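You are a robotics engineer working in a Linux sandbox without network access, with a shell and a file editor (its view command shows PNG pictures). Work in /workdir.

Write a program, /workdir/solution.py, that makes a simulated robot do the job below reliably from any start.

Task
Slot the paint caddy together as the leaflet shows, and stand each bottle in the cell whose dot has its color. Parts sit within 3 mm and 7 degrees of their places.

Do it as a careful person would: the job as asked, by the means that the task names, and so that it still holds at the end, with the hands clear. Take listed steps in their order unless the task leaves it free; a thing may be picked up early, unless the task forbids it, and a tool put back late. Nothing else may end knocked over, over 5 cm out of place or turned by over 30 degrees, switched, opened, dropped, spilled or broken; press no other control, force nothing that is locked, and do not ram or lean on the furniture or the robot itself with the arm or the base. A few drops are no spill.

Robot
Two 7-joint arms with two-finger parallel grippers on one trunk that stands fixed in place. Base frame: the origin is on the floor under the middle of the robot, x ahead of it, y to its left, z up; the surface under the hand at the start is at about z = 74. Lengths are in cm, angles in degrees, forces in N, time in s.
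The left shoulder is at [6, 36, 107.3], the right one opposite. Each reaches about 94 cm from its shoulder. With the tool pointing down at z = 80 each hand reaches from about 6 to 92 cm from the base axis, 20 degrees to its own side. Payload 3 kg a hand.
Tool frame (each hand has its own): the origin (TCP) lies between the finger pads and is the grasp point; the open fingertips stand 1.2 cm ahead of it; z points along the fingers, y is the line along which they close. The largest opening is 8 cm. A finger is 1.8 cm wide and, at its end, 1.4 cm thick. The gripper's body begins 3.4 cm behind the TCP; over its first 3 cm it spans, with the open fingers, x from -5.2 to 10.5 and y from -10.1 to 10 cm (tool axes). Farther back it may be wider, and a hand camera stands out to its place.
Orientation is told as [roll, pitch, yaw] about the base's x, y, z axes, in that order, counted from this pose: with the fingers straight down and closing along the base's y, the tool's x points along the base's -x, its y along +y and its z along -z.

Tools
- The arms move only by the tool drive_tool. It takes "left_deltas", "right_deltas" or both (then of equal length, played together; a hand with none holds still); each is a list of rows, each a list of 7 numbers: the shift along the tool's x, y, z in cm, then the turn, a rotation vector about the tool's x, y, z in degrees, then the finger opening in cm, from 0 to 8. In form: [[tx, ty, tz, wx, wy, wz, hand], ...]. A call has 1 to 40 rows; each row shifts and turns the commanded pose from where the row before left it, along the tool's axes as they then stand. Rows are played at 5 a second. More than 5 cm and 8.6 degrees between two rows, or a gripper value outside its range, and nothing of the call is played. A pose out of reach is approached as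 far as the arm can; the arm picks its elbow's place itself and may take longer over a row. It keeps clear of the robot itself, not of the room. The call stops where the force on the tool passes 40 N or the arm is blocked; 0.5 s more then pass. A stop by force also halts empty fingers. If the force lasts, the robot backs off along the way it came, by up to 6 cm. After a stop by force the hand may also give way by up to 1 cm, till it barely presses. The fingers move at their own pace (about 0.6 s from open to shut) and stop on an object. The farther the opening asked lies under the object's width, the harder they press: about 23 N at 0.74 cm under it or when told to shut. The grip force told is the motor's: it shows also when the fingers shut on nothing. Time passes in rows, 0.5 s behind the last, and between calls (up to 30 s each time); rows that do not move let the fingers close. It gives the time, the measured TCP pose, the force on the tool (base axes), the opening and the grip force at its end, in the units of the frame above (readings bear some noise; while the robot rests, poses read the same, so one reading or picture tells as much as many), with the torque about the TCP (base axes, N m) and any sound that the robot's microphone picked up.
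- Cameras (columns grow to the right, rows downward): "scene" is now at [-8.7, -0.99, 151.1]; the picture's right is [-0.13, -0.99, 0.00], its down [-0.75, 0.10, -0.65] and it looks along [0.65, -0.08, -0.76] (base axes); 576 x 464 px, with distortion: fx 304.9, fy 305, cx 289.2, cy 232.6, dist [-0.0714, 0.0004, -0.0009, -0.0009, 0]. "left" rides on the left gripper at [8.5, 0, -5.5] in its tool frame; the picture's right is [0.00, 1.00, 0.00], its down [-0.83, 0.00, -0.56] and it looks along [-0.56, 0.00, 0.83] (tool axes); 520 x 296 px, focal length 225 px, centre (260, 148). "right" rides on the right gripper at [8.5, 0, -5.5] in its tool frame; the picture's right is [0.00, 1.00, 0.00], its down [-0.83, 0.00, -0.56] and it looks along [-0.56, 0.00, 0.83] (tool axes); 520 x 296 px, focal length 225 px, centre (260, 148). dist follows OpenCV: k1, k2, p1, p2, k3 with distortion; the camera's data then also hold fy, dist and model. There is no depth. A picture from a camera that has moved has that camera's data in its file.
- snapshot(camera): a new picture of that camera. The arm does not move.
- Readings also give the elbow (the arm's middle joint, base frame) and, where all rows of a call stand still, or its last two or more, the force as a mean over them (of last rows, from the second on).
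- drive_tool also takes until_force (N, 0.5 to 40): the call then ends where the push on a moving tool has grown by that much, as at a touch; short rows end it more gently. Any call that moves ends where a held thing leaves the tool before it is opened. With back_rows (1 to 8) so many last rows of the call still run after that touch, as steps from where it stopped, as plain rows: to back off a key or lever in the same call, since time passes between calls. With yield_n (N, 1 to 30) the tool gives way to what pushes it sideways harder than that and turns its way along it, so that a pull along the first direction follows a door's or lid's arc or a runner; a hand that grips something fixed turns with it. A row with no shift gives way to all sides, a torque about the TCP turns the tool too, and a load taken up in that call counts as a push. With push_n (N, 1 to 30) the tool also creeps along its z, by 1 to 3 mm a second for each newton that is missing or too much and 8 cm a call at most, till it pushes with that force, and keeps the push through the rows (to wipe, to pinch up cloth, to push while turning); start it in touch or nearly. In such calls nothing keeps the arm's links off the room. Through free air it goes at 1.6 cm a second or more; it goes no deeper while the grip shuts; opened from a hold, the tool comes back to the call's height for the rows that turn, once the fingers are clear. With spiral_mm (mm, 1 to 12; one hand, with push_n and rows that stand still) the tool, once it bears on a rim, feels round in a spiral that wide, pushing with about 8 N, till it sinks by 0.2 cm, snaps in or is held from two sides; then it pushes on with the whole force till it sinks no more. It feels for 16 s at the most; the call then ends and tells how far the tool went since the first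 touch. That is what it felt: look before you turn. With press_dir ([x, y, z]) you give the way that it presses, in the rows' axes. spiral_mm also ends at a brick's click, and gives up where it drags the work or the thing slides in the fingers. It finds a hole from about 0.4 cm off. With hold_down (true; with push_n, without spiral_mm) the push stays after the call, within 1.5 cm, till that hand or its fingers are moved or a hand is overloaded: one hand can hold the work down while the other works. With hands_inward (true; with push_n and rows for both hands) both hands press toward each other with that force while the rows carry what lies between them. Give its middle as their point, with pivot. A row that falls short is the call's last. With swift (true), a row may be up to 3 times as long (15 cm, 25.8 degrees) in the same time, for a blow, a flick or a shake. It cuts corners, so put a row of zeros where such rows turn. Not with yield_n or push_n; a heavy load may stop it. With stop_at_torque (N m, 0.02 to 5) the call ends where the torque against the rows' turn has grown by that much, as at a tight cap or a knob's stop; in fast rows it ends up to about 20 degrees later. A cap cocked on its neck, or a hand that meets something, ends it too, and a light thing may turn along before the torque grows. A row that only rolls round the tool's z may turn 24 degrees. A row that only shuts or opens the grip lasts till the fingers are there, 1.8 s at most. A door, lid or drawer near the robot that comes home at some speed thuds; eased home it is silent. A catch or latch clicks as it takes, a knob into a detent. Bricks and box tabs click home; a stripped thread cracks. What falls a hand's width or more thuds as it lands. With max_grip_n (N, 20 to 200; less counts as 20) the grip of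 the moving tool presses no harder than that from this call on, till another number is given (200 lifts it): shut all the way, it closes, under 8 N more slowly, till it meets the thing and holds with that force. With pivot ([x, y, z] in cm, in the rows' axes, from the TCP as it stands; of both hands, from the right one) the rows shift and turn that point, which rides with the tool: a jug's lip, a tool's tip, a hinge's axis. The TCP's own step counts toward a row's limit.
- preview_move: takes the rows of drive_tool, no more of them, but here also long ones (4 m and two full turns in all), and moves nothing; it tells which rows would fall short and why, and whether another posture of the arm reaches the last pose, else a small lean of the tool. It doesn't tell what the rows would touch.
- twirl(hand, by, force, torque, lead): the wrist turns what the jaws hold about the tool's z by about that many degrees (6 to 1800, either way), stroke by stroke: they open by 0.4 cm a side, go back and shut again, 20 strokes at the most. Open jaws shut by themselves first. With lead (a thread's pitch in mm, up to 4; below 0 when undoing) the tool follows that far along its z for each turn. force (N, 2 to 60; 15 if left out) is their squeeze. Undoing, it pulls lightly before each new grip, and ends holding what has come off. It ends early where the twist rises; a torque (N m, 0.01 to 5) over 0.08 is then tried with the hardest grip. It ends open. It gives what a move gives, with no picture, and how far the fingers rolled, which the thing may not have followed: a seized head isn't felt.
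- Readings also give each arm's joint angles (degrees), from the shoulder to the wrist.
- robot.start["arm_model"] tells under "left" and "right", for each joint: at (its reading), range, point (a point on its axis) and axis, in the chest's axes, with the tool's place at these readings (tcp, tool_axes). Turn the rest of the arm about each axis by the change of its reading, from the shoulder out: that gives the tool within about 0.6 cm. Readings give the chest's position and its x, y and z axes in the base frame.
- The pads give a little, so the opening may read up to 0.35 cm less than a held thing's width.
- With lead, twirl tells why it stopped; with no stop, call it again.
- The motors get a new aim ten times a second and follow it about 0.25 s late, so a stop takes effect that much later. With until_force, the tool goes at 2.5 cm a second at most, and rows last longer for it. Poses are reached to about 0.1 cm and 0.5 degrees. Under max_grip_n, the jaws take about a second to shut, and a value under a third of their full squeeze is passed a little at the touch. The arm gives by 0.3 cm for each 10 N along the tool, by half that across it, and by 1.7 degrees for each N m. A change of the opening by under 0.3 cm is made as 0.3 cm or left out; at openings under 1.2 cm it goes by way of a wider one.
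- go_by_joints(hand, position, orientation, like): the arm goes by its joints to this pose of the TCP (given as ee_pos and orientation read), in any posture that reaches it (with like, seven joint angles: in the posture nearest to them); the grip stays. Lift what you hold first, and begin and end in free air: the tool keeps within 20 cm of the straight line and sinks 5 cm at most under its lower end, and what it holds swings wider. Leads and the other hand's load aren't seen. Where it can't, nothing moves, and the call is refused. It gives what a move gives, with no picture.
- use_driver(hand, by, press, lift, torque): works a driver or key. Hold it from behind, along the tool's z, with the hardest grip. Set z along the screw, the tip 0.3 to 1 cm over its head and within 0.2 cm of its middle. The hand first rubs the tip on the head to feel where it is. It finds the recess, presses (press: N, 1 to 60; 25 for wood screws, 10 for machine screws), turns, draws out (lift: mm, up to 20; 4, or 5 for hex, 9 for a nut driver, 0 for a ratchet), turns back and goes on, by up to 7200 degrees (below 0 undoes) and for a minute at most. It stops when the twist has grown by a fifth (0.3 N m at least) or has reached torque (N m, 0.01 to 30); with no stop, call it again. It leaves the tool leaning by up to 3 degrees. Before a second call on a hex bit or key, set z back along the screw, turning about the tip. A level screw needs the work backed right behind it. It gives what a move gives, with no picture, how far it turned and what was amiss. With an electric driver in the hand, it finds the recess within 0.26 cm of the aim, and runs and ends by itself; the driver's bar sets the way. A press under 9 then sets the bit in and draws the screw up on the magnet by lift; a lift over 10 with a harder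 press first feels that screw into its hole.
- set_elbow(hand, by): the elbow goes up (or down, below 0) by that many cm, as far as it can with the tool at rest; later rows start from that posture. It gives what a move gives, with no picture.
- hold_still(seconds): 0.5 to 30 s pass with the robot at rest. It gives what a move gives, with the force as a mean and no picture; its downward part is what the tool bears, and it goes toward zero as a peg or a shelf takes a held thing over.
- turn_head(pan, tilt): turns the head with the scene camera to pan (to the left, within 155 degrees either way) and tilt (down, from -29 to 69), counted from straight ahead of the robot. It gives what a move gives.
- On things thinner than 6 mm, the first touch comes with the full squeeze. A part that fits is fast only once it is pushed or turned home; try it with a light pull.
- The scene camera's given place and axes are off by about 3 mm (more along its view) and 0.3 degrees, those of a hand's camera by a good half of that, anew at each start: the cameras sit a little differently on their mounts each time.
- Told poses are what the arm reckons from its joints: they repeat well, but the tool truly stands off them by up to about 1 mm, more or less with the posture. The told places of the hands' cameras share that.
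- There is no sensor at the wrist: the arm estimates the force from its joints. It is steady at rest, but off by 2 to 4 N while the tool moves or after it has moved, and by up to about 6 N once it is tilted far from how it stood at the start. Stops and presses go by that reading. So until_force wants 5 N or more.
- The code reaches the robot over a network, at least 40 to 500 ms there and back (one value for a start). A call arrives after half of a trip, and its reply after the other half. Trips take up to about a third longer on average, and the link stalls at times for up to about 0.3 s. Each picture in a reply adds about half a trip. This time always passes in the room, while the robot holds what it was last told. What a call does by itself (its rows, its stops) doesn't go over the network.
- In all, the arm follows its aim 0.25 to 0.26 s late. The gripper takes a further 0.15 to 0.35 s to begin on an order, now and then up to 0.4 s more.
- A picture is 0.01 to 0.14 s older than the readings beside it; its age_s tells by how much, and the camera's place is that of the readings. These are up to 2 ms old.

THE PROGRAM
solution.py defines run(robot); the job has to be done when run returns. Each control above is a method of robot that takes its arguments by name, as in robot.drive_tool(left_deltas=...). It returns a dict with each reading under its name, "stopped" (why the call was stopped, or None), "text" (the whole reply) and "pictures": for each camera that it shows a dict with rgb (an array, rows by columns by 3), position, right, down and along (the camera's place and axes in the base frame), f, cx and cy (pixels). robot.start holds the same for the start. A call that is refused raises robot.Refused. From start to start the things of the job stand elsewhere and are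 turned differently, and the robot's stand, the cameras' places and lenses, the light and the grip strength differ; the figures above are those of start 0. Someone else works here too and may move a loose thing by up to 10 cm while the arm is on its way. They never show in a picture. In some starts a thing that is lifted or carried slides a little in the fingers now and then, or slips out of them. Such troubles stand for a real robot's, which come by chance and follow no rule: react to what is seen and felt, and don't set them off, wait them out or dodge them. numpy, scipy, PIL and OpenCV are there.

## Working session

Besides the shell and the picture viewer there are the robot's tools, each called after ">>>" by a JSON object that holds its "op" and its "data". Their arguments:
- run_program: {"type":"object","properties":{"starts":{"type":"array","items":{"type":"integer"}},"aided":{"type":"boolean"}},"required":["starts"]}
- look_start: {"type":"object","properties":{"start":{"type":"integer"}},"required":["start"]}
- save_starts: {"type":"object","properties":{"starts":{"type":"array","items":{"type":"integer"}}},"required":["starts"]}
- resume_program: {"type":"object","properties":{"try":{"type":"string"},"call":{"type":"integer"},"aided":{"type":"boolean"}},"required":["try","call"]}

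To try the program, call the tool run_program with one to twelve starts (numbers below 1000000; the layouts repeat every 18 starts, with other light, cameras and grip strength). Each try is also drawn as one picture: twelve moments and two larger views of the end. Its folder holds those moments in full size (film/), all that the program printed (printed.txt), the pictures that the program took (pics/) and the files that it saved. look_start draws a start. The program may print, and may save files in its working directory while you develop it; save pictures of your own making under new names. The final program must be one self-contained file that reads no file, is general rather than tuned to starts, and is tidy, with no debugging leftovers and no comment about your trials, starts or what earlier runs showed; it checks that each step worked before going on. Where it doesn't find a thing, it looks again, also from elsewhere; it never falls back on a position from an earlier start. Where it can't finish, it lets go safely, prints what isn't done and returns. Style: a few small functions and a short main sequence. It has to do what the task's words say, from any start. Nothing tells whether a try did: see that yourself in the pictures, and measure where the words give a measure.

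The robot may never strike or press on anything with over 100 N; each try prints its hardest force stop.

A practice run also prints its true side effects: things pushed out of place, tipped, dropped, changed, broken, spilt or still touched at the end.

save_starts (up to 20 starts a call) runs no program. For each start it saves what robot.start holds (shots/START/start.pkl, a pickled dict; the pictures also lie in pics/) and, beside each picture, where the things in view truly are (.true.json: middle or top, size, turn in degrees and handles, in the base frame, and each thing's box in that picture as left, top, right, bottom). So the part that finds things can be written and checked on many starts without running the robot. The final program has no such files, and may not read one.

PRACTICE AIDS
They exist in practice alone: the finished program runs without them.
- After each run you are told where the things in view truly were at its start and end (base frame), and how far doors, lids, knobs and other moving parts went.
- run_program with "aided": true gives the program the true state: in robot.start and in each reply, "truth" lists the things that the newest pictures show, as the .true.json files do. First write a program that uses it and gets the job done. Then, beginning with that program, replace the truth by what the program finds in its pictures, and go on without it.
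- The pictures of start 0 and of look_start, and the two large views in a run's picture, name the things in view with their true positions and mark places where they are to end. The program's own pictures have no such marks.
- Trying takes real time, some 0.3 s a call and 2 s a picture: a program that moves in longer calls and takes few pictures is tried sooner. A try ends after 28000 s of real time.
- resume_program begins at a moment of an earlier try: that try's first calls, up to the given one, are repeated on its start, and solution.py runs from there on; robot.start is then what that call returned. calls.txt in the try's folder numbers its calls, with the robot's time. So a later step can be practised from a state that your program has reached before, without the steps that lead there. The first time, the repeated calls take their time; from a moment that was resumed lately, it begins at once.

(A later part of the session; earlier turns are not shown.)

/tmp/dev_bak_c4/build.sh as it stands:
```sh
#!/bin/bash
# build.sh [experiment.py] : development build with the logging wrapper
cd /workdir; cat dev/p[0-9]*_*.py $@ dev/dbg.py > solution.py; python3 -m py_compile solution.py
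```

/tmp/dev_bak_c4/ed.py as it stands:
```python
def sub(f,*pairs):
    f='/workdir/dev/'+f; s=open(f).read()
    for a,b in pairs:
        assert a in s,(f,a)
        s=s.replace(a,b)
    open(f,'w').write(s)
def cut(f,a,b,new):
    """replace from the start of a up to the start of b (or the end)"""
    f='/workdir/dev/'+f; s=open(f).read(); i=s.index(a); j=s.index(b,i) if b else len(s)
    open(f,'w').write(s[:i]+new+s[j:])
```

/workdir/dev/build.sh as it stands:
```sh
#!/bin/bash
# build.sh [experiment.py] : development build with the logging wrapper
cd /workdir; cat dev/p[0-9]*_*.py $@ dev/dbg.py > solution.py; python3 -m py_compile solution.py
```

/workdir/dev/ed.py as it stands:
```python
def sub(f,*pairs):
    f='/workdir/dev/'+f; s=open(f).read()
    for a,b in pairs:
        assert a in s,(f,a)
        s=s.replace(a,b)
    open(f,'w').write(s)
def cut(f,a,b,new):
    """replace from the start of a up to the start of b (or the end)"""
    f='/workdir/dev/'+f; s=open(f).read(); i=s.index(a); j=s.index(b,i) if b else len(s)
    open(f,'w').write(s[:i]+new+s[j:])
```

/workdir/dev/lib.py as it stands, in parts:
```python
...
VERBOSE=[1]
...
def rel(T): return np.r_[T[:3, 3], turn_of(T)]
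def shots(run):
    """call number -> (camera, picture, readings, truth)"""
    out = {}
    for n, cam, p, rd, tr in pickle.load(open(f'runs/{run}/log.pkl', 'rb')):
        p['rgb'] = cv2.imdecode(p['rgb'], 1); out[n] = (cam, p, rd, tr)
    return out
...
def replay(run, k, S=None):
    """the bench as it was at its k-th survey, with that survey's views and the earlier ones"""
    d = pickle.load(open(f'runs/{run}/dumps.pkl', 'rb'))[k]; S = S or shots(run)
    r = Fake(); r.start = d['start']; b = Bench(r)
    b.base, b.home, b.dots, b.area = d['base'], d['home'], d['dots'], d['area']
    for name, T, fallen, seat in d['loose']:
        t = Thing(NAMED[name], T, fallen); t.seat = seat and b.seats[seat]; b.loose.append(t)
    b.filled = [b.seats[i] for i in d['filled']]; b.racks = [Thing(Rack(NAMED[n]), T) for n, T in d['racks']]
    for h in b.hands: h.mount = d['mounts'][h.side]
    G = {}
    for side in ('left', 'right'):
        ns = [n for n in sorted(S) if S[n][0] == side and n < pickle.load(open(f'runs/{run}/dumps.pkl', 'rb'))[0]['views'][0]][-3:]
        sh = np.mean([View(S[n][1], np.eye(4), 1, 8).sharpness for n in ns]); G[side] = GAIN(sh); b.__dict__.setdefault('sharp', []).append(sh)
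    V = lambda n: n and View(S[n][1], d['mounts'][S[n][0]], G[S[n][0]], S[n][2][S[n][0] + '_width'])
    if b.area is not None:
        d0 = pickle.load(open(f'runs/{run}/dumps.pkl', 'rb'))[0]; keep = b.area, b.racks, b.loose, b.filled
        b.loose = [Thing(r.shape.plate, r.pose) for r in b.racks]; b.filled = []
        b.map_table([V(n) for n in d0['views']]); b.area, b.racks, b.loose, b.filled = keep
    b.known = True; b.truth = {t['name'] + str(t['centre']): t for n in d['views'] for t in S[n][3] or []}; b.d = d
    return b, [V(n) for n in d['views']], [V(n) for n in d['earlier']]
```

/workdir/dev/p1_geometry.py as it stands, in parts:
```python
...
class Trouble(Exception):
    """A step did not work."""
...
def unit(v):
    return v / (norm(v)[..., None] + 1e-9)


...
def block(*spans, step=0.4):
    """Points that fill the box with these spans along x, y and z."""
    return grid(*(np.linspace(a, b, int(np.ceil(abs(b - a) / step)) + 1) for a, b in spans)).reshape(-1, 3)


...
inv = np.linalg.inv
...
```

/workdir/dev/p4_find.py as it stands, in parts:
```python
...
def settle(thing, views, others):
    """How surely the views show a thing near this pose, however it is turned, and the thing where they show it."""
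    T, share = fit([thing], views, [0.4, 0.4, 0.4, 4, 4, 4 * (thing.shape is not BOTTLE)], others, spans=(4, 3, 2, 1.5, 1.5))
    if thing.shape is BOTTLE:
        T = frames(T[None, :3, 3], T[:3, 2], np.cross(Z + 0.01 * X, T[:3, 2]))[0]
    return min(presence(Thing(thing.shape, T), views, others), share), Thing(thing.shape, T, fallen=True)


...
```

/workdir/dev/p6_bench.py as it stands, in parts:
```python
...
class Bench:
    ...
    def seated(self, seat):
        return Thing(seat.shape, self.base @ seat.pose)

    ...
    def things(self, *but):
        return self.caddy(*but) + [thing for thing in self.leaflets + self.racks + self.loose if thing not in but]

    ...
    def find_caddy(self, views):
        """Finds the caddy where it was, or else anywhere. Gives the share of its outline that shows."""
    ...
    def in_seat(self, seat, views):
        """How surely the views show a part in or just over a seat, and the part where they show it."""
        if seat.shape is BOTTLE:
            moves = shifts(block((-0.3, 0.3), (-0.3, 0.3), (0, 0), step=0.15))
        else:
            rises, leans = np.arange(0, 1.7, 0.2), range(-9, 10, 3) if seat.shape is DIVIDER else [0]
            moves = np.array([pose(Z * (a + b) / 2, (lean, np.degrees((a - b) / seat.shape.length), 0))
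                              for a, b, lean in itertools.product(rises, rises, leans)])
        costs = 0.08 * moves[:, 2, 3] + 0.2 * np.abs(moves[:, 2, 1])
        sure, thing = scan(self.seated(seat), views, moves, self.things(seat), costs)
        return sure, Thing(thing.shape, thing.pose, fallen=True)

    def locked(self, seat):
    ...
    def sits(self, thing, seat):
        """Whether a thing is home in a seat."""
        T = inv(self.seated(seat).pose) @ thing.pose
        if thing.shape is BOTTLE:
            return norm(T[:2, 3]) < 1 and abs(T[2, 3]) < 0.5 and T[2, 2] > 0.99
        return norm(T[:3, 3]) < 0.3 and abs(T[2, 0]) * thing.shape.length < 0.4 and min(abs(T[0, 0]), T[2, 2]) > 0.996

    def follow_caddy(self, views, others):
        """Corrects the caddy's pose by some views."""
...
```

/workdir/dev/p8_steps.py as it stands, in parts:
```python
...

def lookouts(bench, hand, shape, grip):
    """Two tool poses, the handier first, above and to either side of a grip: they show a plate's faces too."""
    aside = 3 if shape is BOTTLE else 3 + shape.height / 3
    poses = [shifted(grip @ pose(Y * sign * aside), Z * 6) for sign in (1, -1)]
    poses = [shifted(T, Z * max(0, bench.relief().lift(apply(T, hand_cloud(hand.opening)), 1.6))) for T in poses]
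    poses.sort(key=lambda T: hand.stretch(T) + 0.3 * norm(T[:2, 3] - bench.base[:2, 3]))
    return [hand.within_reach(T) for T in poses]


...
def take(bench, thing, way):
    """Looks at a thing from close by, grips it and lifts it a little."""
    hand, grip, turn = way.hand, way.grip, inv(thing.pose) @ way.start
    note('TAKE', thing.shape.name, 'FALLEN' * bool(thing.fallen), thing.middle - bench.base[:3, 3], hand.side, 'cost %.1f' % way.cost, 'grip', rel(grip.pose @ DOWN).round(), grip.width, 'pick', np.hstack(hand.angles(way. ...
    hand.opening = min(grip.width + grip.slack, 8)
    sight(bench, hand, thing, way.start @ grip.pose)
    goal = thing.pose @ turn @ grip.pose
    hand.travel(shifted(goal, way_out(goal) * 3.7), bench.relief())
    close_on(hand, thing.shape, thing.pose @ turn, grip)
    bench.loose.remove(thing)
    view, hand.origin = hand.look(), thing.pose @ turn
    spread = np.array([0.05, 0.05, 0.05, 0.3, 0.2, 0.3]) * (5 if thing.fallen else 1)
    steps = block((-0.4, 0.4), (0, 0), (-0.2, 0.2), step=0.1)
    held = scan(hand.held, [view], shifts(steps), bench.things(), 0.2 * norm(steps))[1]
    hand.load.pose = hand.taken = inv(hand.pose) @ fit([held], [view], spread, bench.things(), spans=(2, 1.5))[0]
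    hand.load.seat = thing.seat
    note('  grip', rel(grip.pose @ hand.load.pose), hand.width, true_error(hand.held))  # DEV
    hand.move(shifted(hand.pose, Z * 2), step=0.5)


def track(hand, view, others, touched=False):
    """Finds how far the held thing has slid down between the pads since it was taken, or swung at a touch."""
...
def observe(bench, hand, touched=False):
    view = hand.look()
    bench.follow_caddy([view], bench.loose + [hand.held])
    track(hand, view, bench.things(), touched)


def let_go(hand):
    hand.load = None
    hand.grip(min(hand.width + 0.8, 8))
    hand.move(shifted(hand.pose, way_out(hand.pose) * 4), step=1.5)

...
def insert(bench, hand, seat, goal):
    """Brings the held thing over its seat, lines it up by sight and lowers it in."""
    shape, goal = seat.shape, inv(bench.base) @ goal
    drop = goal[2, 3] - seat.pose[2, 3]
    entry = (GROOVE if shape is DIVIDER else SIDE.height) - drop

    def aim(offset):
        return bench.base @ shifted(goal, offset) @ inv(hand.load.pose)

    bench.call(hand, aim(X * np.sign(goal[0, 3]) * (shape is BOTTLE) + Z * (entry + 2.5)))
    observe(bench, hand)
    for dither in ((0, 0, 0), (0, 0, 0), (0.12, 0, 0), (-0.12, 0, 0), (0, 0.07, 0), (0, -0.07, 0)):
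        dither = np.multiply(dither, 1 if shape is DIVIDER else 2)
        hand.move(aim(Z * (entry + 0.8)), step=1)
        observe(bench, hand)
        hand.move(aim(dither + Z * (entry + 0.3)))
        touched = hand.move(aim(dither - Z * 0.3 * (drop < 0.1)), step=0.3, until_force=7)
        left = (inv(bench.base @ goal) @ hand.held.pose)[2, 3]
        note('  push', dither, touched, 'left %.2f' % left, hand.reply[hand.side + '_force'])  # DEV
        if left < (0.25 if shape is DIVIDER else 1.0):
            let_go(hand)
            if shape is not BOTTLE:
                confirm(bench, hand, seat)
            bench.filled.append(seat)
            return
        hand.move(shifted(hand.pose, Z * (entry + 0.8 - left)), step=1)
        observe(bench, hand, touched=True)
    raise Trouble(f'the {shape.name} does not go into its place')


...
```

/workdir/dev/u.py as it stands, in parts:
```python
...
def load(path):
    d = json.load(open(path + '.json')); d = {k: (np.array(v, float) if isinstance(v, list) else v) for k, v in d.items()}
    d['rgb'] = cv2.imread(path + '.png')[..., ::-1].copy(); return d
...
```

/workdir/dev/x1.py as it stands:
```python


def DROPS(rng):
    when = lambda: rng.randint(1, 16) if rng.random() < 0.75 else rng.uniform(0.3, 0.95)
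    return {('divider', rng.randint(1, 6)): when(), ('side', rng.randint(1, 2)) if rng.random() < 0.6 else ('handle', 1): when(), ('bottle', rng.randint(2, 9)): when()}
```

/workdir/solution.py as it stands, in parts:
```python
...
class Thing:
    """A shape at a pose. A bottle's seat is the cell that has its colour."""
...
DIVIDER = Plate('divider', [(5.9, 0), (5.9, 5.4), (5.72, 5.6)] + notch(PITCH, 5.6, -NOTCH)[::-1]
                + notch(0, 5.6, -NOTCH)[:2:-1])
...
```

```bash
cd /workdir && python3 - <<'EOF'
import sys; sys.path.insert(0,'dev')
from ed import *
sub('p8_steps.py',
("""    spread = np.array([0.05, 0.05, 0.05, 0.3, 0.2, 0.3]) * (5 if thing.fallen else 1)
    steps = block((-0.4, 0.4), (0, 0), (-0.2, 0.2), step=0.1)
""","""    doubt = 5 if thing.fallen else 1
    spread = doubt * np.array([0.05, 0.05, 0.05, 0.3, 0.2, 0.3])
    steps = doubt * block((-0.08, 0.08), (0, 0), (-0.04, 0.04), step=0.02)
"""),
("""    track(hand, view, bench.things(), touched)

""","""    track(hand, view, bench.things(), touched)
    if touched and hand.load.shape is not DIVIDER:
        for seat in itertools.filterfalse(bench.locked, bench.filled):
            if not bench.sits(bench.in_seat(seat, [view])[1], seat):
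                raise Trouble(f'a {seat.shape.name} stands askew')

"""),
("""    for dither in ((0, 0, 0), (0, 0, 0), (0.12, 0, 0), (-0.12, 0, 0), (0, 0.07, 0), (0, -0.07, 0)):
        dither = np.multiply(dither, 1 if shape is DIVIDER else 2)
""","""    axes = unit((inv(bench.base) @ hand.pose)[:3, :2].T * (1, 1, 0))
    for dither in DITHERS[shape is DIVIDER] @ axes:
"""),
("""def lookouts(""","""# Where a part is tried, from where it seems to belong, along the tool's x and y: any other part, and a divider.
DITHERS = np.array([[(0, 0), (0, 0), (-0.2, 0), (0.2, 0), (0, 0.14), (0, -0.14)],
                    [(0.03, 0), (0.08, 0), (0.15, 0), (-0.09, 0), (0.03, 0.07), (0.03, -0.07)]])


def lookouts("""))
sub('p8_steps.py',("DITHERS[shape is DIVIDER]","DITHERS[int(shape is DIVIDER)]"))
sub('p6_bench.py',
("""        return sure, Thing(thing.shape, thing.pose, fallen=True)
""","""        surer, settled = settle(thing, views, self.things(seat))
        return (surer, settled) if surer > sure + 0.07 else (sure, Thing(thing.shape, thing.pose, fallen=True))
"""))
EOF
cat > dev/t_seat.py <<'EOF'
import sys; sys.path.insert(0,'dev')
from lib import *
VERBOSE[0]=0
for run in sys.argv[1:]:
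    D=pickle.load(open(f'runs/{run}/dumps.pkl','rb')); S=shots(run)
    for k,d in enumerate(D):
        if d['filled']:
            b,V,E=replay(run,k,S); b.find_caddy(V); b.follow_caddy(V,b.loose); t0=time.time()
            print(run,d['n'],*['%s%.2f'%('' if b.sits(t,seat) else '!'+str(rel(inv(b.seated(seat).pose)@t.pose)),s) for seat in b.filled for s,t in [b.in_seat(seat,V)]],'%.0fs'%(time.time()-t0))
EOF
python3 dev/t_seat.py 021_start104 022_start96 022_start108 020_start91 2>&1 | cut -c1-220
```

```text
021_start104 178 0.63 0.64 0.62 1s
021_start104 248 0.61 0.60 0.60 1s
021_start104 352 0.61 0.61 0.57 0.57 0.57 0.59 1s
021_start104 397 0.63 0.63 0.61 0.57 0.56 1s
021_start104 434 0.61 0.61 0.58 0.55 0.57 1s
021_start104 499 0.63 0.63 0.59 0.56 0.58 1s
021_start104 606 0.61 0.62 0.57 ![ 0.  0.  0.  6. -0.  0.]0.53 ![ 0.36  0.05  0.45  0.49 -3.88 -0.31]0.53 ![ 0.    0.    0.6   0.   -5.83  0.  ]0.06 1s
021_start104 675 0.61 0.60 0.58 ![ 0.38  0.02  0.44  0.09 -3.96 -0.19]0.55 1s
021_start104 723 0.61 0.62 0.60 ![ 0.38  0.02  0.44  0.17 -4.02 -0.11]0.56 1s
021_start104 821 0.57 0.52 0.55 ![ 0.29  0.01  0.44  0.96 -4.02 -0.22]0.54 0.53 0.52 1s
021_start104 875 0.62 0.65 0.60 ![ 0.39  0.03  0.42  0.13 -3.98 -0.1 ]0.56 0.58 0.57 1s
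021_start104 938 0.55 0.53 0.53 ![ 0.32 -0.01  0.43  0.1  -4.26 -0.11]0.53 0.52 0.51 2s
021_start104 990 0.62 0.63 0.59 0.57 0.58 1s
021_start104 1037 0.62 0.63 0.57 0.61 0.55 1s
021_start104 1251 0.61 0.55 0.55 0.53 0.58 0.51 0.65 0.71 0.61 0.81 0.87 0.79 0.87 0.83 3s
021_start104 1382 0.62 0.50 0.50 0.47 0.57 0.49 0.64 0.67 0.54 0.79 0.87 0.79 0.90 0.82 0.70 0.90 0.76 0.84 0.90 3s
Traceback (most recent call last):
  File "/workdir/dev/t_seat.py", line 8, in <module>
    b,V,E=replay(run,k,S); b.find_caddy(V); b.follow_caddy(V,b.loose); t0=time.time()
                                            ~~~~~~~~~~~~~~^^^^^^^^^^^
  File "/workdir/dev/p6_bench.py", line 255, in follow_caddy
    raise Trouble('the caddy is not where it was')
lib.Trouble: the caddy is not where it was
```

```bash
cd /workdir && bash dev/build.sh dev/x1.py
```

```text
(no output)
```

>>> {"op": "run_program", "data": {"starts": [104,106,110,111,112,113,114,115,116,117], "aided": true}}

```text
start 104: the program ran to its end; ended at 1354 s after 677 calls; force stops 0; side effects: none; picture: runs/023_start104/film.png
truly, at the start (base frame, cm): short caddy divider middle [51.7, 28.5, 77.7], turned 0.0 degrees; short caddy divider middle [66.7, 28.5, 77.7], turned 0.0 degrees; short caddy divider middle [51.7, 33.0, 77.7], turned 0.0 degrees; short caddy divider middle [66.7, 33.0, 77.7], turned 0.0 degrees; short caddy divider middle [51.7, 37.5, 77.7], turned 0.0 degrees; short caddy divider middle [66.7, 37.5, 77.7], turned 0.0 degrees; long caddy side middle [59.9, 42.0, 77.3], turned 0.0 degrees; long caddy side middle [59.9, 46.5, 77.3], turned 0.0 degrees; caddy handle panel middle [72.4, 7.0, 82.2], turned -90.0 degrees; sealed red acrylic bottle middle [44.4, -2.9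, 79.9], turned 168.0 degrees; sealed orange acrylic bottle middle [49.4, -9.0, 79.9], turned -86.0 degrees; sealed yellow acrylic bottle middle [62.2, -26.2, 79.9], turned 160.0 degrees; sealed green acrylic bottle middle [51.3, -24.1, 79.9], turned 178.0 degrees; sealed teal acrylic bottle middle [62.8, -17.3, 79.9], turned 72.0 degrees; sealed blue acrylic bottle middle [72.2, -10.9, 79.9], turned -17.0 degrees; sealed purple acrylic bottle middle [43.5, 6.0, 79.9], turned 117.0 degrees
truly, at the end (base frame, cm): short caddy divider middle [59.4, -1.0, 78.3], turned 0.0 degrees; short caddy divider middle [59.4, 3.4, 78.3], turned 0.0 degrees; short caddy divider middle [59.4, 7.8, 78.3], turned 0.0 degrees; short caddy divider middle [59.4, 12.2, 78.3], turned 0.0 degrees; short caddy divider middle [59.3, 16.6, 78.3], turned 0.0 degrees; short caddy divider middle [59.3, 21.0, 78.3], turned 0.0 degrees; long caddy side middle [63.8, 10.1, 78.7], turned 90.0 degrees; long caddy side middle [55.0, 10.0, 78.7], turned -90.0 degrees; caddy handle panel middle [59.3, 10.0, 83.6], turned -90.0 degrees; sealed red acrylic bottle middle [57.1, 18.8, 81.3], turned -131.0 degrees; sealed orange acrylic bottle middle [57.3, 14.3, 81.3], turned -26.0 degrees; sealed yellow acrylic bottle middle [57.3, 10.0, 81.3], turned 101.0 degrees; sealed green acrylic bottle middle [57.3, 5.7, 81.3], turned 119.0 degrees; sealed teal acrylic bottle middle [57.1, 1.2, 81.3], turned -138.0 degrees; sealed blue acrylic bottle middle [61.4, 18.8, 81.3], turned -113.0 degrees; sealed purple acrylic bottle middle [61.7, 14.4, 81.3], turned -153.0 degrees
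The caddy is built, and each bottle stands in the cell of its colour.

start 106: the program ran to its end; ended at 2768 s after 1384 calls; force stops 0; side effects: none; picture: runs/023_start106/film.png
truly, at the start (base frame, cm): short caddy divider middle [46.7, 13.5, 77.7], turned 0.0 degrees; short caddy divider middle [61.7, 13.5, 77.7], turned 0.0 degrees; short caddy divider middle [46.7, 18.0, 77.7], turned 0.0 degrees; short caddy divider middle [61.7, 18.0, 77.7], turned 0.0 degrees; short caddy divider middle [46.7, 22.5, 77.7], turned 0.0 degrees; short caddy divider middle [61.7, 22.5, 77.7], turned 0.0 degrees; long caddy side middle [54.9, 27.0, 77.3], turned 0.0 degrees; long caddy side middle [54.9, 31.5, 77.3], turned 0.0 degrees; caddy handle panel middle [67.4, -8.0, 82.2], turned -90.0 degrees; sealed red acrylic bottle middle [39.4, -31.5, 79.9], turned 99.0 degrees; sealed orange acrylic bottle middle [43.7, -23.1, 79.9], turned -27.0 degrees; sealed yellow acrylic bottle middle [55.5, -40.5, 79.9], turned 180.0 degrees; sealed teal acrylic bottle middle [64.9, -35.7, 79.9], turned 1.0 degrees; sealed blue acrylic bottle middle [65.4, -27.0, 79.9], turned -67.0 degrees; sealed purple acrylic bottle middle [40.0, -7.4, 79.9], turned -43.0 degrees; sealed pink acrylic bottle middle [41.8, -16.2, 79.9], turned -30.0 degrees
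truly, at the end (base frame, cm): short caddy divider middle [54.4, -16.3, 78.3], turned -180.0 degrees; short caddy divider middle [54.4, -11.9, 78.3], turned 0.0 degrees; short caddy divider middle [54.5, 1.3, 78.3], turned -180.0 degrees; short caddy divider middle [54.5, -7.5, 78.3], turned 0.0 degrees; short caddy divider middle [54.5, 5.7, 78.3], turned 0.0 degrees; short caddy divider middle [54.5, -3.0, 78.3], turned 0.0 degrees; long caddy side middle [58.9, -5.3, 78.7], turned -90.0 degrees; long caddy side middle [50.1, -5.3, 78.7], turned 90.0 degrees; caddy handle panel middle [54.5, -5.2, 83.6], turned -90.0 degrees; sealed red acrylic bottle middle [52.3, 3.6, 81.3], turned -140.0 degrees; sealed orange acrylic bottle middle [52.2, -0.7, 81.3], turned 63.0 degrees; sealed yellow acrylic bottle middle [52.3, -5.3, 81.3], turned 90.0 degrees; sealed green acrylic bottle middle [52.3, -9.6, 81.3], turned 10.0 degrees; sealed teal acrylic bottle middle [52.3, -14.1, 81.3], turned 151.0 degrees; sealed blue acrylic bottle middle [56.6, 3.6, 81.3], turned -45.0 degrees; sealed purple acrylic bottle middle [56.8, -0.8, 81.3], turned -133.0 degrees
The caddy is built, and each bottle stands in the cell of its colour.

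start 110: the program ran to its end; ended at 2073 s after 1149 calls; force stops 0; side effects: caddy red is still touched; picture: runs/023_start110/film.png
truly, at the start (base frame, cm): short caddy divider middle [51.7, 13.5, 77.7], turned 0.0 degrees; short caddy divider middle [66.7, 13.5, 77.7], turned 0.0 degrees; short caddy divider middle [51.7, 18.0, 77.7], turned 0.0 degrees; short caddy divider middle [66.7, 18.0, 77.7], turned 0.0 degrees; short caddy divider middle [51.7, 22.5, 77.7], turned 0.0 degrees; short caddy divider middle [66.7, 22.5, 77.7], turned 0.0 degrees; long caddy side middle [59.9, 27.0, 77.3], turned 0.0 degrees; long caddy side middle [59.9, 31.5, 77.3], turned 0.0 degrees; caddy handle panel middle [72.4, -8.0, 82.2], turned -90.0 degrees; sealed red acrylic bottle middle [43.2, -3.7, 79.9], turned 123.0 degrees; sealed orange acrylic bottle middle [53.2, -23.9, 79.9], turned 124.0 degrees; sealed yellow acrylic bottle middle [58.0, -52.4, 79.0], turned 38.0 degrees; sealed green acrylic bottle middle [62.0, -52.6, 75.7], turned 180.0 degrees; sealed teal acrylic bottle middle [81.1, -33.6, 75.7], turned 90.0 degrees; sealed blue acrylic bottle middle [48.5, -10.9, 79.9], turned 11.0 degrees; sealed purple acrylic bottle middle [47.6, -31.2, 79.9], turned 85.0 degrees
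truly, at the end (base frame, cm): short caddy divider middle [59.4, -11.6, 78.3], turned 180.0 degrees; short caddy divider middle [59.4, -16.0, 78.3], turned 180.0 degrees; short caddy divider middle [59.4, -2.8, 78.3], turned 180.0 degrees; short caddy divider middle [59.4, -7.2, 78.3], turned 180.0 degrees; short caddy divider middle [59.5, 6.0, 78.3], turned 0.0 degrees; short caddy divider middle [59.5, 1.6, 78.3], turned 0.0 degrees; long caddy side middle [63.8, -5.1, 78.7], turned -90.0 degrees; long caddy side middle [55.1, -5.1, 78.7], turned -90.0 degrees; caddy handle panel middle [59.4, -5.0, 83.6], turned -90.0 degrees; sealed orange acrylic bottle middle [57.2, -0.5, 81.3], turned -116.0 degrees; sealed yellow acrylic bottle middle [57.3, -4.9, 81.3], turned -22.0 degrees; sealed green acrylic bottle middle [62.0, -52.6, 75.7], turned 180.0 degrees; sealed teal acrylic bottle middle [63.8, -31.0, 76.6], turned 90.0 degrees; sealed blue acrylic bottle middle [61.7, 3.8, 81.3], turned 94.0 degrees; sealed purple acrylic bottle middle [61.7, -0.6, 81.3], turned 24.0 degrees; sealed pink acrylic bottle middle [61.8, -5.0, 81.3], turned 178.0 degrees
Not done: still to go into the caddy are {'bottle': 3}
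The last troubles: the side slipped out of the fingers; the bottle slipped out of the fingers; the bottle slipped out of the fingers

start 111: the program ran to its end; ended at 1884 s after 886 calls; force stops 0; side effects: none; picture: runs/023_start111/film.png
truly, at the start (base frame, cm): short caddy divider middle [61.7, 8.5, 77.7], turned 0.0 degrees; short caddy divider middle [76.7, 8.5, 77.7], turned 0.0 degrees; short caddy divider middle [61.7, 13.0, 77.7], turned 0.0 degrees; short caddy divider middle [76.7, 13.0, 77.7], turned 0.0 degrees; short caddy divider middle [61.7, 17.5, 77.7], turned 0.0 degrees; short caddy divider middle [76.7, 17.5, 77.7], turned 0.0 degrees; long caddy side middle [69.9, 22.0, 77.3], turned 0.0 degrees; long caddy side middle [69.9, 26.5, 77.3], turned 0.0 degrees; caddy handle panel middle [82.4, -13.0, 82.2], turned -90.0 degrees; sealed red acrylic bottle middle [55.9, -28.8, 79.9], turned -66.0 degrees; sealed orange acrylic bottle middle [58.4, -22.5, 79.9], turned 30.0 degrees; sealed yellow acrylic bottle middle [81.5, -45.6, 79.9], turned -132.0 degrees; sealed green acrylic bottle middle [68.3, -54.0, 79.0], turned -95.0 degrees; sealed teal acrylic bottle middle [80.4, -39.2, 79.9], turned -96.0 degrees; sealed blue acrylic bottle middle [80.9, -30.6, 79.9], turned 52.0 degrees; sealed purple acrylic bottle middle [72.9, -40.3, 79.9], turned 29.0 degrees
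truly, at the end (base frame, cm): short caddy divider middle [70.1, -10.7, 78.3], turned 6.0 degrees; short caddy divider middle [71.1, -19.5, 78.3], turned -174.0 degrees; short caddy divider middle [70.6, -15.1, 78.3], turned -174.0 degrees; short caddy divider middle [69.7, -6.4, 78.3], turned 6.0 degrees; short caddy divider middle [68.8, 2.4, 78.3], turned 6.0 degrees; short caddy divider middle [69.3, -2.0, 78.3], turned 6.0 degrees; long caddy side middle [74.3, -8.1, 78.7], turned -84.0 degrees; long caddy side middle [65.6, -9.0, 78.7], turned -84.0 degrees; caddy handle panel middle [82.1, -7.1, 77.2], turned -82.0 degrees; sealed red acrylic bottle middle [55.9, -28.8, 79.9], turned -66.0 degrees; sealed orange acrylic bottle middle [58.4, -22.5, 79.9], turned 30.0 degrees; sealed yellow acrylic bottle middle [81.5, -45.6, 79.9], turned -132.0 degrees; sealed green acrylic bottle middle [68.3, -54.0, 79.0], turned -95.0 degrees; sealed teal acrylic bottle middle [80.4, -39.2, 79.9], turned -96.0 degrees; sealed blue acrylic bottle middle [80.9, -30.6, 79.9], turned 52.0 degrees; sealed purple acrylic bottle middle [72.9, -40.3, 79.9], turned 29.0 degrees
Not done: still to go into the caddy are {'handle': 1, 'bottle': 10}
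The last troubles: the right hand was stopped on its way; no handle can be reached; no handle can be reached

start 112: the program ran to its end; ended at 1488 s after 614 calls; force stops 0; side effects: none; picture: runs/023_start112/film.png
truly, at the start (base frame, cm): short caddy divider middle [61.7, 18.5, 77.7], turned 0.0 degrees; short caddy divider middle [76.7, 18.5, 77.7], turned 0.0 degrees; short caddy divider middle [61.7, 23.0, 77.7], turned 0.0 degrees; short caddy divider middle [76.7, 23.0, 77.7], turned 0.0 degrees; short caddy divider middle [61.7, 27.5, 77.7], turned 0.0 degrees; short caddy divider middle [76.7, 27.5, 77.7], turned 0.0 degrees; long caddy side middle [69.9, 32.0, 77.3], turned 0.0 degrees; long caddy side middle [69.9, 36.5, 77.3], turned 0.0 degrees; caddy handle panel middle [82.4, -3.0, 82.2], turned -90.0 degrees; sealed red acrylic bottle middle [54.2, -7.4, 79.9], turned 157.0 degrees; sealed orange acrylic bottle middle [57.7, -13.0, 79.9], turned -165.0 degrees; sealed yellow acrylic bottle middle [65.3, -39.5, 79.9], turned -160.0 degrees; sealed green acrylic bottle middle [75.7, -35.1, 79.9], turned -114.0 degrees; sealed teal acrylic bottle middle [78.3, -27.5, 79.9], turned 80.0 degrees; sealed blue acrylic bottle middle [84.3, -21.5, 79.9], turned 73.0 degrees; sealed purple acrylic bottle middle [92.2, -31.1, 75.7], turned -87.0 degrees
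truly, at the end (base frame, cm): short caddy divider middle [69.7, -10.0, 78.3], turned 10.0 degrees; short caddy divider middle [70.5, -14.4, 78.3], turned 10.0 degrees; short caddy divider middle [68.1, -1.4, 78.3], turned 10.0 degrees; short caddy divider middle [68.9, -5.7, 78.3], turned 10.0 degrees; short caddy divider middle [67.3, 3.0, 78.3], turned 10.0 degrees; short caddy divider middle [66.5, 7.3, 78.3], turned 10.0 degrees; long caddy side middle [72.8, -2.8, 78.7], turned 100.0 degrees; long caddy side middle [64.2, -4.4, 78.7], turned -80.0 degrees; caddy handle panel middle [87.9, -2.0, 81.3], turned -90.0 degrees; sealed red acrylic bottle middle [54.2, -7.4, 79.9], turned 157.0 degrees; sealed orange acrylic bottle middle [57.7, -13.0, 79.9], turned -165.0 degrees; sealed yellow acrylic bottle middle [65.3, -39.5, 79.9], turned -159.0 degrees; sealed green acrylic bottle middle [75.7, -35.1, 79.9], turned -114.0 degrees; sealed teal acrylic bottle middle [78.3, -27.5, 79.9], turned 80.0 degrees; sealed blue acrylic bottle middle [84.3, -21.5, 79.9], turned 73.0 degrees; sealed purple acrylic bottle middle [92.2, -31.1, 75.7], turned -87.0 degrees
Not done: still to go into the caddy are {'handle': 1, 'bottle': 10}
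The last troubles: no handle can be reached; no handle can be reached; no handle can be reached

start 113: the program ran to its end; ended at 1720 s after 827 calls; force stops 0; side effects: none; picture: runs/023_start113/film.png
truly, at the start (base frame, cm): short caddy divider middle [51.7, 18.5, 77.7], turned 0.0 degrees; short caddy divider middle [66.7, 18.5, 77.7], turned 0.0 degrees; short caddy divider middle [51.7, 23.0, 77.7], turned 0.0 degrees; short caddy divider middle [66.7, 23.0, 77.7], turned 0.0 degrees; short caddy divider middle [51.7, 27.5, 77.7], turned 0.0 degrees; short caddy divider middle [66.7, 27.5, 77.7], turned 0.0 degrees; long caddy side middle [59.9, 32.0, 77.3], turned 0.0 degrees; long caddy side middle [59.9, 36.5, 77.3], turned 0.0 degrees; caddy handle panel middle [72.4, -3.0, 82.2], turned -90.0 degrees; sealed red acrylic bottle middle [45.5, -25.4, 79.9], turned -124.0 degrees; sealed orange acrylic bottle middle [49.4, -19.0, 79.9], turned -86.0 degrees; sealed yellow acrylic bottle middle [59.1, -47.0, 75.7], turned 0.0 degrees; sealed green acrylic bottle middle [46.1, -34.9, 79.9], turned 113.0 degrees; sealed teal acrylic bottle middle [63.7, -27.2, 79.9], turned 139.0 degrees; sealed blue acrylic bottle middle [47.2, -10.2, 79.9], turned -174.0 degrees; sealed purple acrylic bottle middle [70.2, -22.6, 79.9], turned 138.0 degrees
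truly, at the end (base frame, cm): short caddy divider middle [59.3, -6.4, 78.3], turned 0.0 degrees; short caddy divider middle [59.3, -10.8, 78.3], turned 0.0 degrees; short caddy divider middle [59.4, 2.4, 78.3], turned 0.0 degrees; short caddy divider middle [59.3, -2.0, 78.3], turned 0.0 degrees; short caddy divider middle [59.4, 11.2, 78.3], turned 0.0 degrees; short caddy divider middle [59.4, 6.8, 78.3], turned 0.0 degrees; long caddy side middle [63.8, 0.2, 78.7], turned 90.0 degrees; long caddy side middle [55.0, 0.2, 78.7], turned -90.0 degrees; caddy handle panel middle [59.3, 0.2, 83.6], turned -90.0 degrees; sealed red acrylic bottle middle [57.2, 9.1, 81.3], turned -33.0 degrees; sealed orange acrylic bottle middle [57.2, 4.7, 81.3], turned 3.0 degrees; sealed yellow acrylic bottle middle [57.3, 0.2, 81.3], turned 138.0 degrees; sealed green acrylic bottle middle [57.2, -4.1, 81.3], turned 53.0 degrees; sealed teal acrylic bottle middle [57.1, -8.6, 81.3], turned -71.0 degrees; sealed blue acrylic bottle middle [61.8, 9.0, 81.3], turned 128.0 degrees; sealed purple acrylic bottle middle [61.5, 4.7, 81.3], turned 172.0 degrees
The caddy is built, and each bottle stands in the cell of its colour.

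start 114: the program ran to its end; ended at 1401 s after 681 calls; force stops 0; side effects: none; picture: runs/023_start114/film.png
truly, at the start (base frame, cm): short caddy divider middle [51.7, 8.5, 77.7], turned 0.0 degrees; short caddy divider middle [66.7, 8.5, 77.7], turned 0.0 degrees; short caddy divider middle [51.7, 13.0, 77.7], turned 0.0 degrees; short caddy divider middle [66.7, 13.0, 77.7], turned 0.0 degrees; short caddy divider middle [51.7, 17.5, 77.7], turned 0.0 degrees; short caddy divider middle [66.7, 17.5, 77.7], turned 0.0 degrees; long caddy side middle [59.9, 22.0, 77.3], turned 0.0 degrees; long caddy side middle [59.9, 26.5, 77.3], turned 0.0 degrees; caddy handle panel middle [72.4, -13.0, 82.2], turned -90.0 degrees; sealed red acrylic bottle middle [47.2, -39.2, 79.9], turned -167.0 degrees; sealed orange acrylic bottle middle [49.4, -29.0, 79.9], turned -86.0 degrees; sealed yellow acrylic bottle middle [49.3, -56.2, 79.0], turned -54.0 degrees; sealed green acrylic bottle middle [77.1, -43.3, 79.0], turned 168.0 degrees; sealed teal acrylic bottle middle [58.2, -42.5, 79.9], turned 75.0 degrees; sealed blue acrylic bottle middle [71.9, -34.0, 79.9], turned -170.0 degrees; sealed purple acrylic bottle middle [63.4, -36.2, 79.9], turned -51.0 degrees
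truly, at the end (base frame, cm): short caddy divider middle [59.4, -16.7, 78.3], turned 0.0 degrees; short caddy divider middle [59.3, -21.1, 78.3], turned 0.0 degrees; short caddy divider middle [59.4, -12.3, 78.3], turned 0.0 degrees; short caddy divider middle [59.4, -7.9, 78.3], turned 0.0 degrees; short caddy divider middle [59.4, -3.5, 78.3], turned 180.0 degrees; short caddy divider middle [59.4, 0.9, 78.3], turned 0.0 degrees; long caddy side middle [63.8, -10.1, 78.7], turned -90.0 degrees; long caddy side middle [55.0, -10.0, 78.7], turned -90.0 degrees; caddy handle panel middle [59.4, -10.0, 83.6], turned -90.0 degrees; sealed red acrylic bottle middle [57.2, -1.2, 81.3], turned -77.0 degrees; sealed orange acrylic bottle middle [57.2, -5.7, 81.3], turned 33.0 degrees; sealed yellow acrylic bottle middle [57.3, -10.1, 81.3], turned -84.0 degrees; sealed green acrylic bottle middle [57.2, -14.5, 81.3], turned -121.0 degrees; sealed teal acrylic bottle middle [57.2, -18.9, 81.3], turned -106.0 degrees; sealed blue acrylic bottle middle [61.6, -1.3, 81.3], turned 160.0 degrees; sealed purple acrylic bottle middle [61.7, -5.6, 81.3], turned -112.0 degrees
The caddy is built, and each bottle stands in the cell of its colour.

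start 115: the program ran to its end; ended at 1953 s after 914 calls; force stops 1, the hardest at 40 N; side effects: none; picture: runs/023_start115/film.png
truly, at the start (base frame, cm): short caddy divider middle [66.7, 13.5, 77.7], turned 0.0 degrees; short caddy divider middle [81.7, 13.5, 77.7], turned 0.0 degrees; short caddy divider middle [66.7, 18.0, 77.7], turned 0.0 degrees; short caddy divider middle [81.7, 18.0, 77.7], turned 0.0 degrees; short caddy divider middle [66.7, 22.5, 77.7], turned 0.0 degrees; short caddy divider middle [81.7, 22.5, 77.7], turned 0.0 degrees; long caddy side middle [74.9, 27.0, 77.3], turned 0.0 degrees; long caddy side middle [74.9, 31.5, 77.3], turned 0.0 degrees; caddy handle panel middle [87.4, -8.0, 82.2], turned -90.0 degrees; sealed red acrylic bottle middle [58.5, -1.2, 79.9], turned -16.0 degrees; sealed orange acrylic bottle middle [69.1, -29.3, 79.9], turned 126.0 degrees; sealed yellow acrylic bottle middle [76.1, -52.1, 75.7], turned -177.0 degrees; sealed green acrylic bottle middle [65.8, -43.5, 79.9], turned 86.0 degrees; sealed teal acrylic bottle middle [87.9, -26.5, 79.9], turned -11.0 degrees; sealed blue acrylic bottle middle [63.9, -16.0, 79.9], turned -163.0 degrees; sealed purple acrylic bottle middle [80.8, -22.7, 79.9], turned -59.0 degrees
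truly, at the end (base frame, cm): short caddy divider middle [74.4, -11.6, 78.3], turned 0.0 degrees; short caddy divider middle [74.4, -16.0, 78.3], turned 0.0 degrees; short caddy divider middle [74.5, -2.8, 78.3], turned 180.0 degrees; short caddy divider middle [74.4, -7.2, 78.3], turned 0.0 degrees; short caddy divider middle [74.5, 6.0, 78.3], turned 0.0 degrees; short caddy divider middle [74.5, 1.6, 78.3], turned 0.0 degrees; long caddy side middle [78.8, -5.0, 78.7], turned -90.0 degrees; long caddy side middle [70.1, -4.9, 78.7], turned -90.0 degrees; caddy handle panel middle [74.5, -5.0, 83.6], turned -90.0 degrees; sealed red acrylic bottle middle [72.2, 3.8, 81.3], turned 74.0 degrees; sealed orange acrylic bottle middle [72.3, -0.4, 81.3], turned -120.0 degrees; sealed yellow acrylic bottle middle [72.4, -4.9, 81.3], turned -109.0 degrees; sealed green acrylic bottle middle [72.3, -9.3, 81.3], turned 26.0 degrees; sealed teal acrylic bottle middle [72.4, -13.8, 81.3], turned -11.0 degrees; sealed blue acrylic bottle middle [76.6, 3.9, 81.3], turned 103.0 degrees; sealed purple acrylic bottle middle [76.6, -0.6, 81.3], turned 127.0 degrees
The caddy is built, and each bottle stands in the cell of its colour.

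start 116: the program ran to its end; ended at 1432 s after 684 calls; force stops 0; side effects: none; picture: runs/023_start116/film.png
truly, at the start (base frame, cm): short caddy divider middle [51.7, 13.5, 77.7], turned 0.0 degrees; short caddy divider middle [66.7, 13.5, 77.7], turned 0.0 degrees; short caddy divider middle [51.7, 18.0, 77.7], turned 0.0 degrees; short caddy divider middle [66.7, 18.0, 77.7], turned 0.0 degrees; short caddy divider middle [51.7, 22.5, 77.7], turned 0.0 degrees; short caddy divider middle [66.7, 22.5, 77.7], turned 0.0 degrees; long caddy side middle [59.9, 27.0, 77.3], turned 0.0 degrees; long caddy side middle [59.9, 31.5, 77.3], turned 0.0 degrees; caddy handle panel middle [72.4, -8.0, 82.2], turned -90.0 degrees; sealed red acrylic bottle middle [56.7, -34.2, 79.9], turned -179.0 degrees; sealed orange acrylic bottle middle [48.9, -26.8, 79.9], turned 110.0 degrees; sealed yellow acrylic bottle middle [49.1, -52.8, 75.7], turned 177.0 degrees; sealed green acrylic bottle middle [65.2, -44.7, 79.9], turned -30.0 degrees; sealed teal acrylic bottle middle [73.9, -33.0, 79.9], turned 58.0 degrees; sealed blue acrylic bottle middle [70.4, -27.0, 79.9], turned -67.0 degrees; sealed purple acrylic bottle middle [66.6, -37.8, 79.9], turned 86.0 degrees
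truly, at the end (base frame, cm): short caddy divider middle [59.4, -11.6, 78.3], turned -180.0 degrees; short caddy divider middle [59.4, -16.0, 78.3], turned 0.0 degrees; short caddy divider middle [59.3, -2.8, 78.3], turned -180.0 degrees; short caddy divider middle [59.4, -7.2, 78.3], turned 0.0 degrees; short caddy divider middle [59.3, 6.0, 78.3], turned 0.0 degrees; short caddy divider middle [59.3, 1.6, 78.3], turned -180.0 degrees; long caddy side middle [63.8, -5.0, 78.7], turned 90.0 degrees; long caddy side middle [54.9, -5.0, 78.7], turned -90.0 degrees; caddy handle panel middle [59.3, -5.0, 83.6], turned -90.0 degrees; sealed red acrylic bottle middle [57.0, 3.7, 81.3], turned -89.0 degrees; sealed orange acrylic bottle middle [57.0, -0.6, 81.3], turned -130.0 degrees; sealed yellow acrylic bottle middle [57.2, -5.0, 81.3], turned -63.0 degrees; sealed green acrylic bottle middle [57.2, -9.4, 81.3], turned -59.0 degrees; sealed teal acrylic bottle middle [57.1, -13.8, 81.3], turned -152.0 degrees; sealed blue acrylic bottle middle [61.6, 3.9, 81.3], turned -127.0 degrees; sealed purple acrylic bottle middle [61.6, -0.5, 81.3], turned 56.0 degrees
The caddy is built, and each bottle stands in the cell of its colour.

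start 117: the program ran to its end; ended at 2244 s after 949 calls; force stops 0; side effects: none; picture: runs/023_start117/film.png
truly, at the start (base frame, cm): short caddy divider middle [56.7, 13.5, 77.7], turned 0.0 degrees; short caddy divider middle [71.7, 13.5, 77.7], turned 0.0 degrees; short caddy divider middle [56.7, 18.0, 77.7], turned 0.0 degrees; short caddy divider middle [71.7, 18.0, 77.7], turned 0.0 degrees; short caddy divider middle [56.7, 22.5, 77.7], turned 0.0 degrees; short caddy divider middle [71.7, 22.5, 77.7], turned 0.0 degrees; long caddy side middle [64.9, 27.0, 77.3], turned 0.0 degrees; long caddy side middle [64.9, 31.5, 77.3], turned 0.0 degrees; caddy handle panel middle [77.4, -8.0, 82.2], turned -90.0 degrees; sealed red acrylic bottle middle [49.0, -35.1, 79.9], turned -65.0 degrees; sealed orange acrylic bottle middle [54.4, -24.0, 79.9], turned -86.0 degrees; sealed yellow acrylic bottle middle [58.2, -43.1, 79.9], turned -14.0 degrees; sealed green acrylic bottle middle [65.8, -51.0, 79.0], turned -114.0 degrees; sealed teal acrylic bottle middle [78.5, -32.3, 79.9], turned -168.0 degrees; sealed blue acrylic bottle middle [75.5, -25.8, 79.9], turned -29.0 degrees; sealed purple acrylic bottle middle [51.4, -15.6, 79.9], turned -28.0 degrees
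truly, at the end (base frame, cm): short caddy divider middle [64.4, -15.9, 78.3], turned 0.0 degrees; short caddy divider middle [64.4, -11.5, 78.3], turned 0.0 degrees; short caddy divider middle [64.4, -7.1, 78.3], turned 0.0 degrees; short caddy divider middle [64.4, -2.7, 78.3], turned 0.0 degrees; short caddy divider middle [64.4, 1.7, 78.3], turned 0.0 degrees; short caddy divider middle [64.4, 6.1, 78.3], turned 0.0 degrees; long caddy side middle [68.8, -4.9, 78.7], turned 90.0 degrees; long caddy side middle [60.0, -4.9, 78.7], turned -90.0 degrees; caddy handle panel middle [64.4, -4.9, 83.6], turned -90.0 degrees; sealed red acrylic bottle middle [62.2, 3.9, 81.3], turned 55.0 degrees; sealed orange acrylic bottle middle [62.2, -0.3, 81.3], turned 34.0 degrees; sealed yellow acrylic bottle middle [62.3, -5.0, 81.3], turned -40.0 degrees; sealed green acrylic bottle middle [62.2, -9.4, 81.3], turned -18.0 degrees; sealed teal acrylic bottle middle [62.2, -13.6, 81.3], turned -18.0 degrees; sealed blue acrylic bottle middle [66.7, 3.9, 81.3], turned -94.0 degrees; sealed purple acrylic bottle middle [66.7, -0.5, 81.3], turned -118.0 degrees
The caddy is built, and each bottle stands in the cell of its colour.
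```

```bash
cd /workdir && for s in 110 111 112; do echo == $s; grep -E "TROUBLE|DRAG|CLEAR|PASS|FORCED|found|FALLEN|wall" runs/023_start$s/notes.txt | cut -c1-190 | tail -22; done
```

```text
== 110
[180 378] TROUBLE the divider slipped out of the fingers
[213 433]   found divider 0.63 [ 5.61 22.37  2.55] [0.01 0.01 1.  ] [-0.    1.   -0.01] err [-0.05 -0.02  0.05] tilt 0
[213 433] TAKE divider FALLEN [ 5.41 22.18  2.69] left cost 2.7 grip [ 0.  0.  5.  0. -0.  0.] 0.6 pick [-1.  0.  0.  0.] put [-0. -0.  0. -0.] 74.9
[224 469] FORCED DROP 11 [66.67, 17.99, 83.23]
[224 472] TROUBLE the divider slipped out of the fingers
[256 525]   found divider 0.50 [ 7.46 23.14  1.18] [ 0. -0.  1.] [0.01 1.   0.  ] err [-0.1   0.05  0.08] tilt 0
[305 611] FORCED DROP 10 [67.07, 19.07, 84.91]
[305 615] TROUBLE the side slipped out of the fingers
[340 674]   found side 0.73 [ 0.34 24.15  2.24] [-0.01  0.01  1.  ] [ 0.33 -0.94  0.01] err [-0.02 -0.04  0.14] tilt 0
[340 674] TAKE side FALLEN [ 0.12 23.98  2.37] left cost 3.3 grip [ 0.  0.  4.  0. -0.  0.] 0.6 pick [-1. -0.  0. 20.] put [ 0. -0.  0.  0.] 74.9
[457 913] FORCED DROP 11 [59.55, 0.56, 102.84]
[457 917] TROUBLE the bottle slipped out of the fingers
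[490 977]   found bottle 0.51 [-13.07  -1.9    0.02] [-0.84 -0.55 -0.03] [ 0.55 -0.84 -0.01] err [0.17 0.01 0.02] tilt 90
[490 977]   found bottle 0.36 [ 2.36 -1.85  4.11] [ 0.01  0.97 -0.24] [-1.    0.01  0.01] 
[490 977] TAKE bottle FALLEN [-13.32  -2.05   0.19] left cost 16.1 grip [ -0.   0.   7.   0. -50.   0.] 3.4 pick [  23.  -35.    0. -147.] put [ 25. -43.   0.  30.] 74.9
[1143 2061] TROUBLE the bottle slipped out of the fingers
[1149 2073] wall 1558 cpu 233
== 111
[461 966]   found handle 0.74 [11.82 -0.05  1.05] [ 1.   -0.    0.08] [-0.08 -0.    1.  ] err [-0.06 -0.06  0.06] tilt 85
[461 966] TAKE handle FALLEN [11.96 -0.06  0.92] right cost 11.6 grip [  -2.    1.   14. -102.    0.    0.] 1.6 pick [  0. -17.   0.  90.] put [ 51.  13.  -0. 147.] 92.2
[465 1002] TROUBLE the right hand was stopped on its way
[504 1072] TAKE handle FALLEN [12.1   0.14  0.92] right cost 14.5 grip [  -2.    1.   14. -102.    0.    0.] 1.6 pick [  0. -17.   0.  90.] put [ 51.  13.  -0. 147.] 92.2
[508 1087] TROUBLE the right hand was stopped on its way
[547 1158] TAKE handle FALLEN [12.21  0.15  0.91] right cost 17.3 grip [  -2.    1.   14. -102.    0.    0.] 1.6 pick [  0. -17.   0.  91.] put [ 51.  13.  -0. 147.] 92.3
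[551 1173] TROUBLE the right hand was stopped on its way
[590 1243] TAKE handle FALLEN [12.08  0.11  0.93] right cost 20.3 grip [  -2.    1.   14. -102.    0.    0.] 1.6 pick [  0. -17.   0.  91.] put [ 51.  13.  -0. 147.] 92.2
[594 1259] TROUBLE the right hand was stopped on its way
[634 1331] TAKE handle FALLEN [12.27  0.28  0.91] right cost 23.1 grip [  -2.    1.   14. -102.    0.    0.] 1.6 pick [  0. -17.   0.  92.] put [ 51.  13.  -0. 147.] 92.3
[638 1346] TROUBLE the right hand was stopped on its way
[678 1418] TAKE handle FALLEN [12.4   0.22  0.93] right cost 26.1 grip [  -2.    1.   14. -102.    0.    0.] 1.6 pick [  0. -17.   0.  92.] put [ 50.  13.  -0. 135.] 87.2
[682 1433] TROUBLE the right hand was stopped on its way
[723 1505] TAKE handle FALLEN [12.62  0.3   0.92] right cost 26.0 grip [  -2.    1.   14. -102.    0.    0.] 1.6 pick [  0. -17.   0.  92.] put [ 51.  13.  -0. 147.] 87.5
[727 1522] TROUBLE the right hand was stopped on its way
[768 1594] TAKE handle FALLEN [12.    0.02  1.03] right cost 26.6 grip [  -2.    1.   14. -102.    0.    0.] 1.6 pick [ -0. -18.   0.  90.] put [ 51.  13.  -0. 147.] 87.4
[772 1620] TROUBLE the right hand was stopped on its way
[812 1691] DRAG handle [12.05 -1.12  0.82] by [-0.65  4.96  0.  ] right [ 0. -0.  0.  0.]
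[847 1778]   found handle 0.70 [12.68  2.94  1.05] [0.99 0.13 0.01] [-0.01  0.    1.  ] err [-0.   -0.07  0.07] tilt 89
[847 1778] TROUBLE no handle can be reached
[880 1866] TROUBLE no handle can be reached
[886 1884] wall 1182 cpu 244
== 112
[143 333] FORCED DROP 0.4408873682746063 [66.4, 14.37, 83.63]
[143 338] TROUBLE the divider slipped out of the fingers
[176 404]   found divider 0.64 [-4.74 15.86 -0.31] [ 0.03 -0.94 -0.35] [ 0.01 -0.35  0.94] err [-0.03 -0.07  0.1 ] tilt 110
[176 404] DRAG divider [-4.76 15.8  -0.2 ] by [-9.52 -7.31  0.  ] left [ -0.  -0.   0. -60.]
[211 506]   found divider 0.64 [-12.4   10.6   -1.29] [ 0.2  -0.98 -0.02] [ 0.   -0.02  1.  ] err [-0.09 -0.02  0.03] tilt 90
[211 506] TAKE divider FALLEN [-11.5   13.98  -1.16] right cost 5.4 grip [ -5.   1.   3. -90.  -0.   0.] 5.6 pick [ 1.  0. -0. 11.] put [ 46.  14.  -0. 160.] 83.5
[228 583]   PASS [ 2.  0.  5.  0. 12.  0.] [  58.   22.   83.  -43.  -68. -159.] [ -46.   14.    0. -172.] seen [ 0.08 -0.03  0.01  0.   -0.09  0.28] 0.68 err [ 0.04 -0.03  0.02] tilt 54
[328 814] FORCED DROP 6 [77.05, 26.15, 82.85]
[328 818] TROUBLE the side slipped out of the fingers
[364 893]   found side 0.75 [-0.15 27.73  2.2 ] [-0.    0.01  1.  ] [-0.18  0.98 -0.01] err [-0.03 -0.1   0.02] tilt 0
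[364 893] TAKE side FALLEN [ 0.77 31.09  2.33] left cost 3.3 grip [ 0.  0.  4.  0. -0.  0.] 0.6 pick [-0. -0.  0. 11.] put [ 0. -0.  0.  0.] 74.9
[499 1202] TROUBLE the handle does not go into its place
[540 1294]   found handle 0.59 [18.49 -1.87  4.84] [0.79 0.   0.61] [-0.61 -0.    0.79] err [-0.1   0.    0.06] tilt 52
[540 1294] TROUBLE no handle can be reached
[574 1390] TROUBLE no handle can be reached
[608 1469] TROUBLE no handle can be reached
[614 1488] wall 926 cpu 167
```

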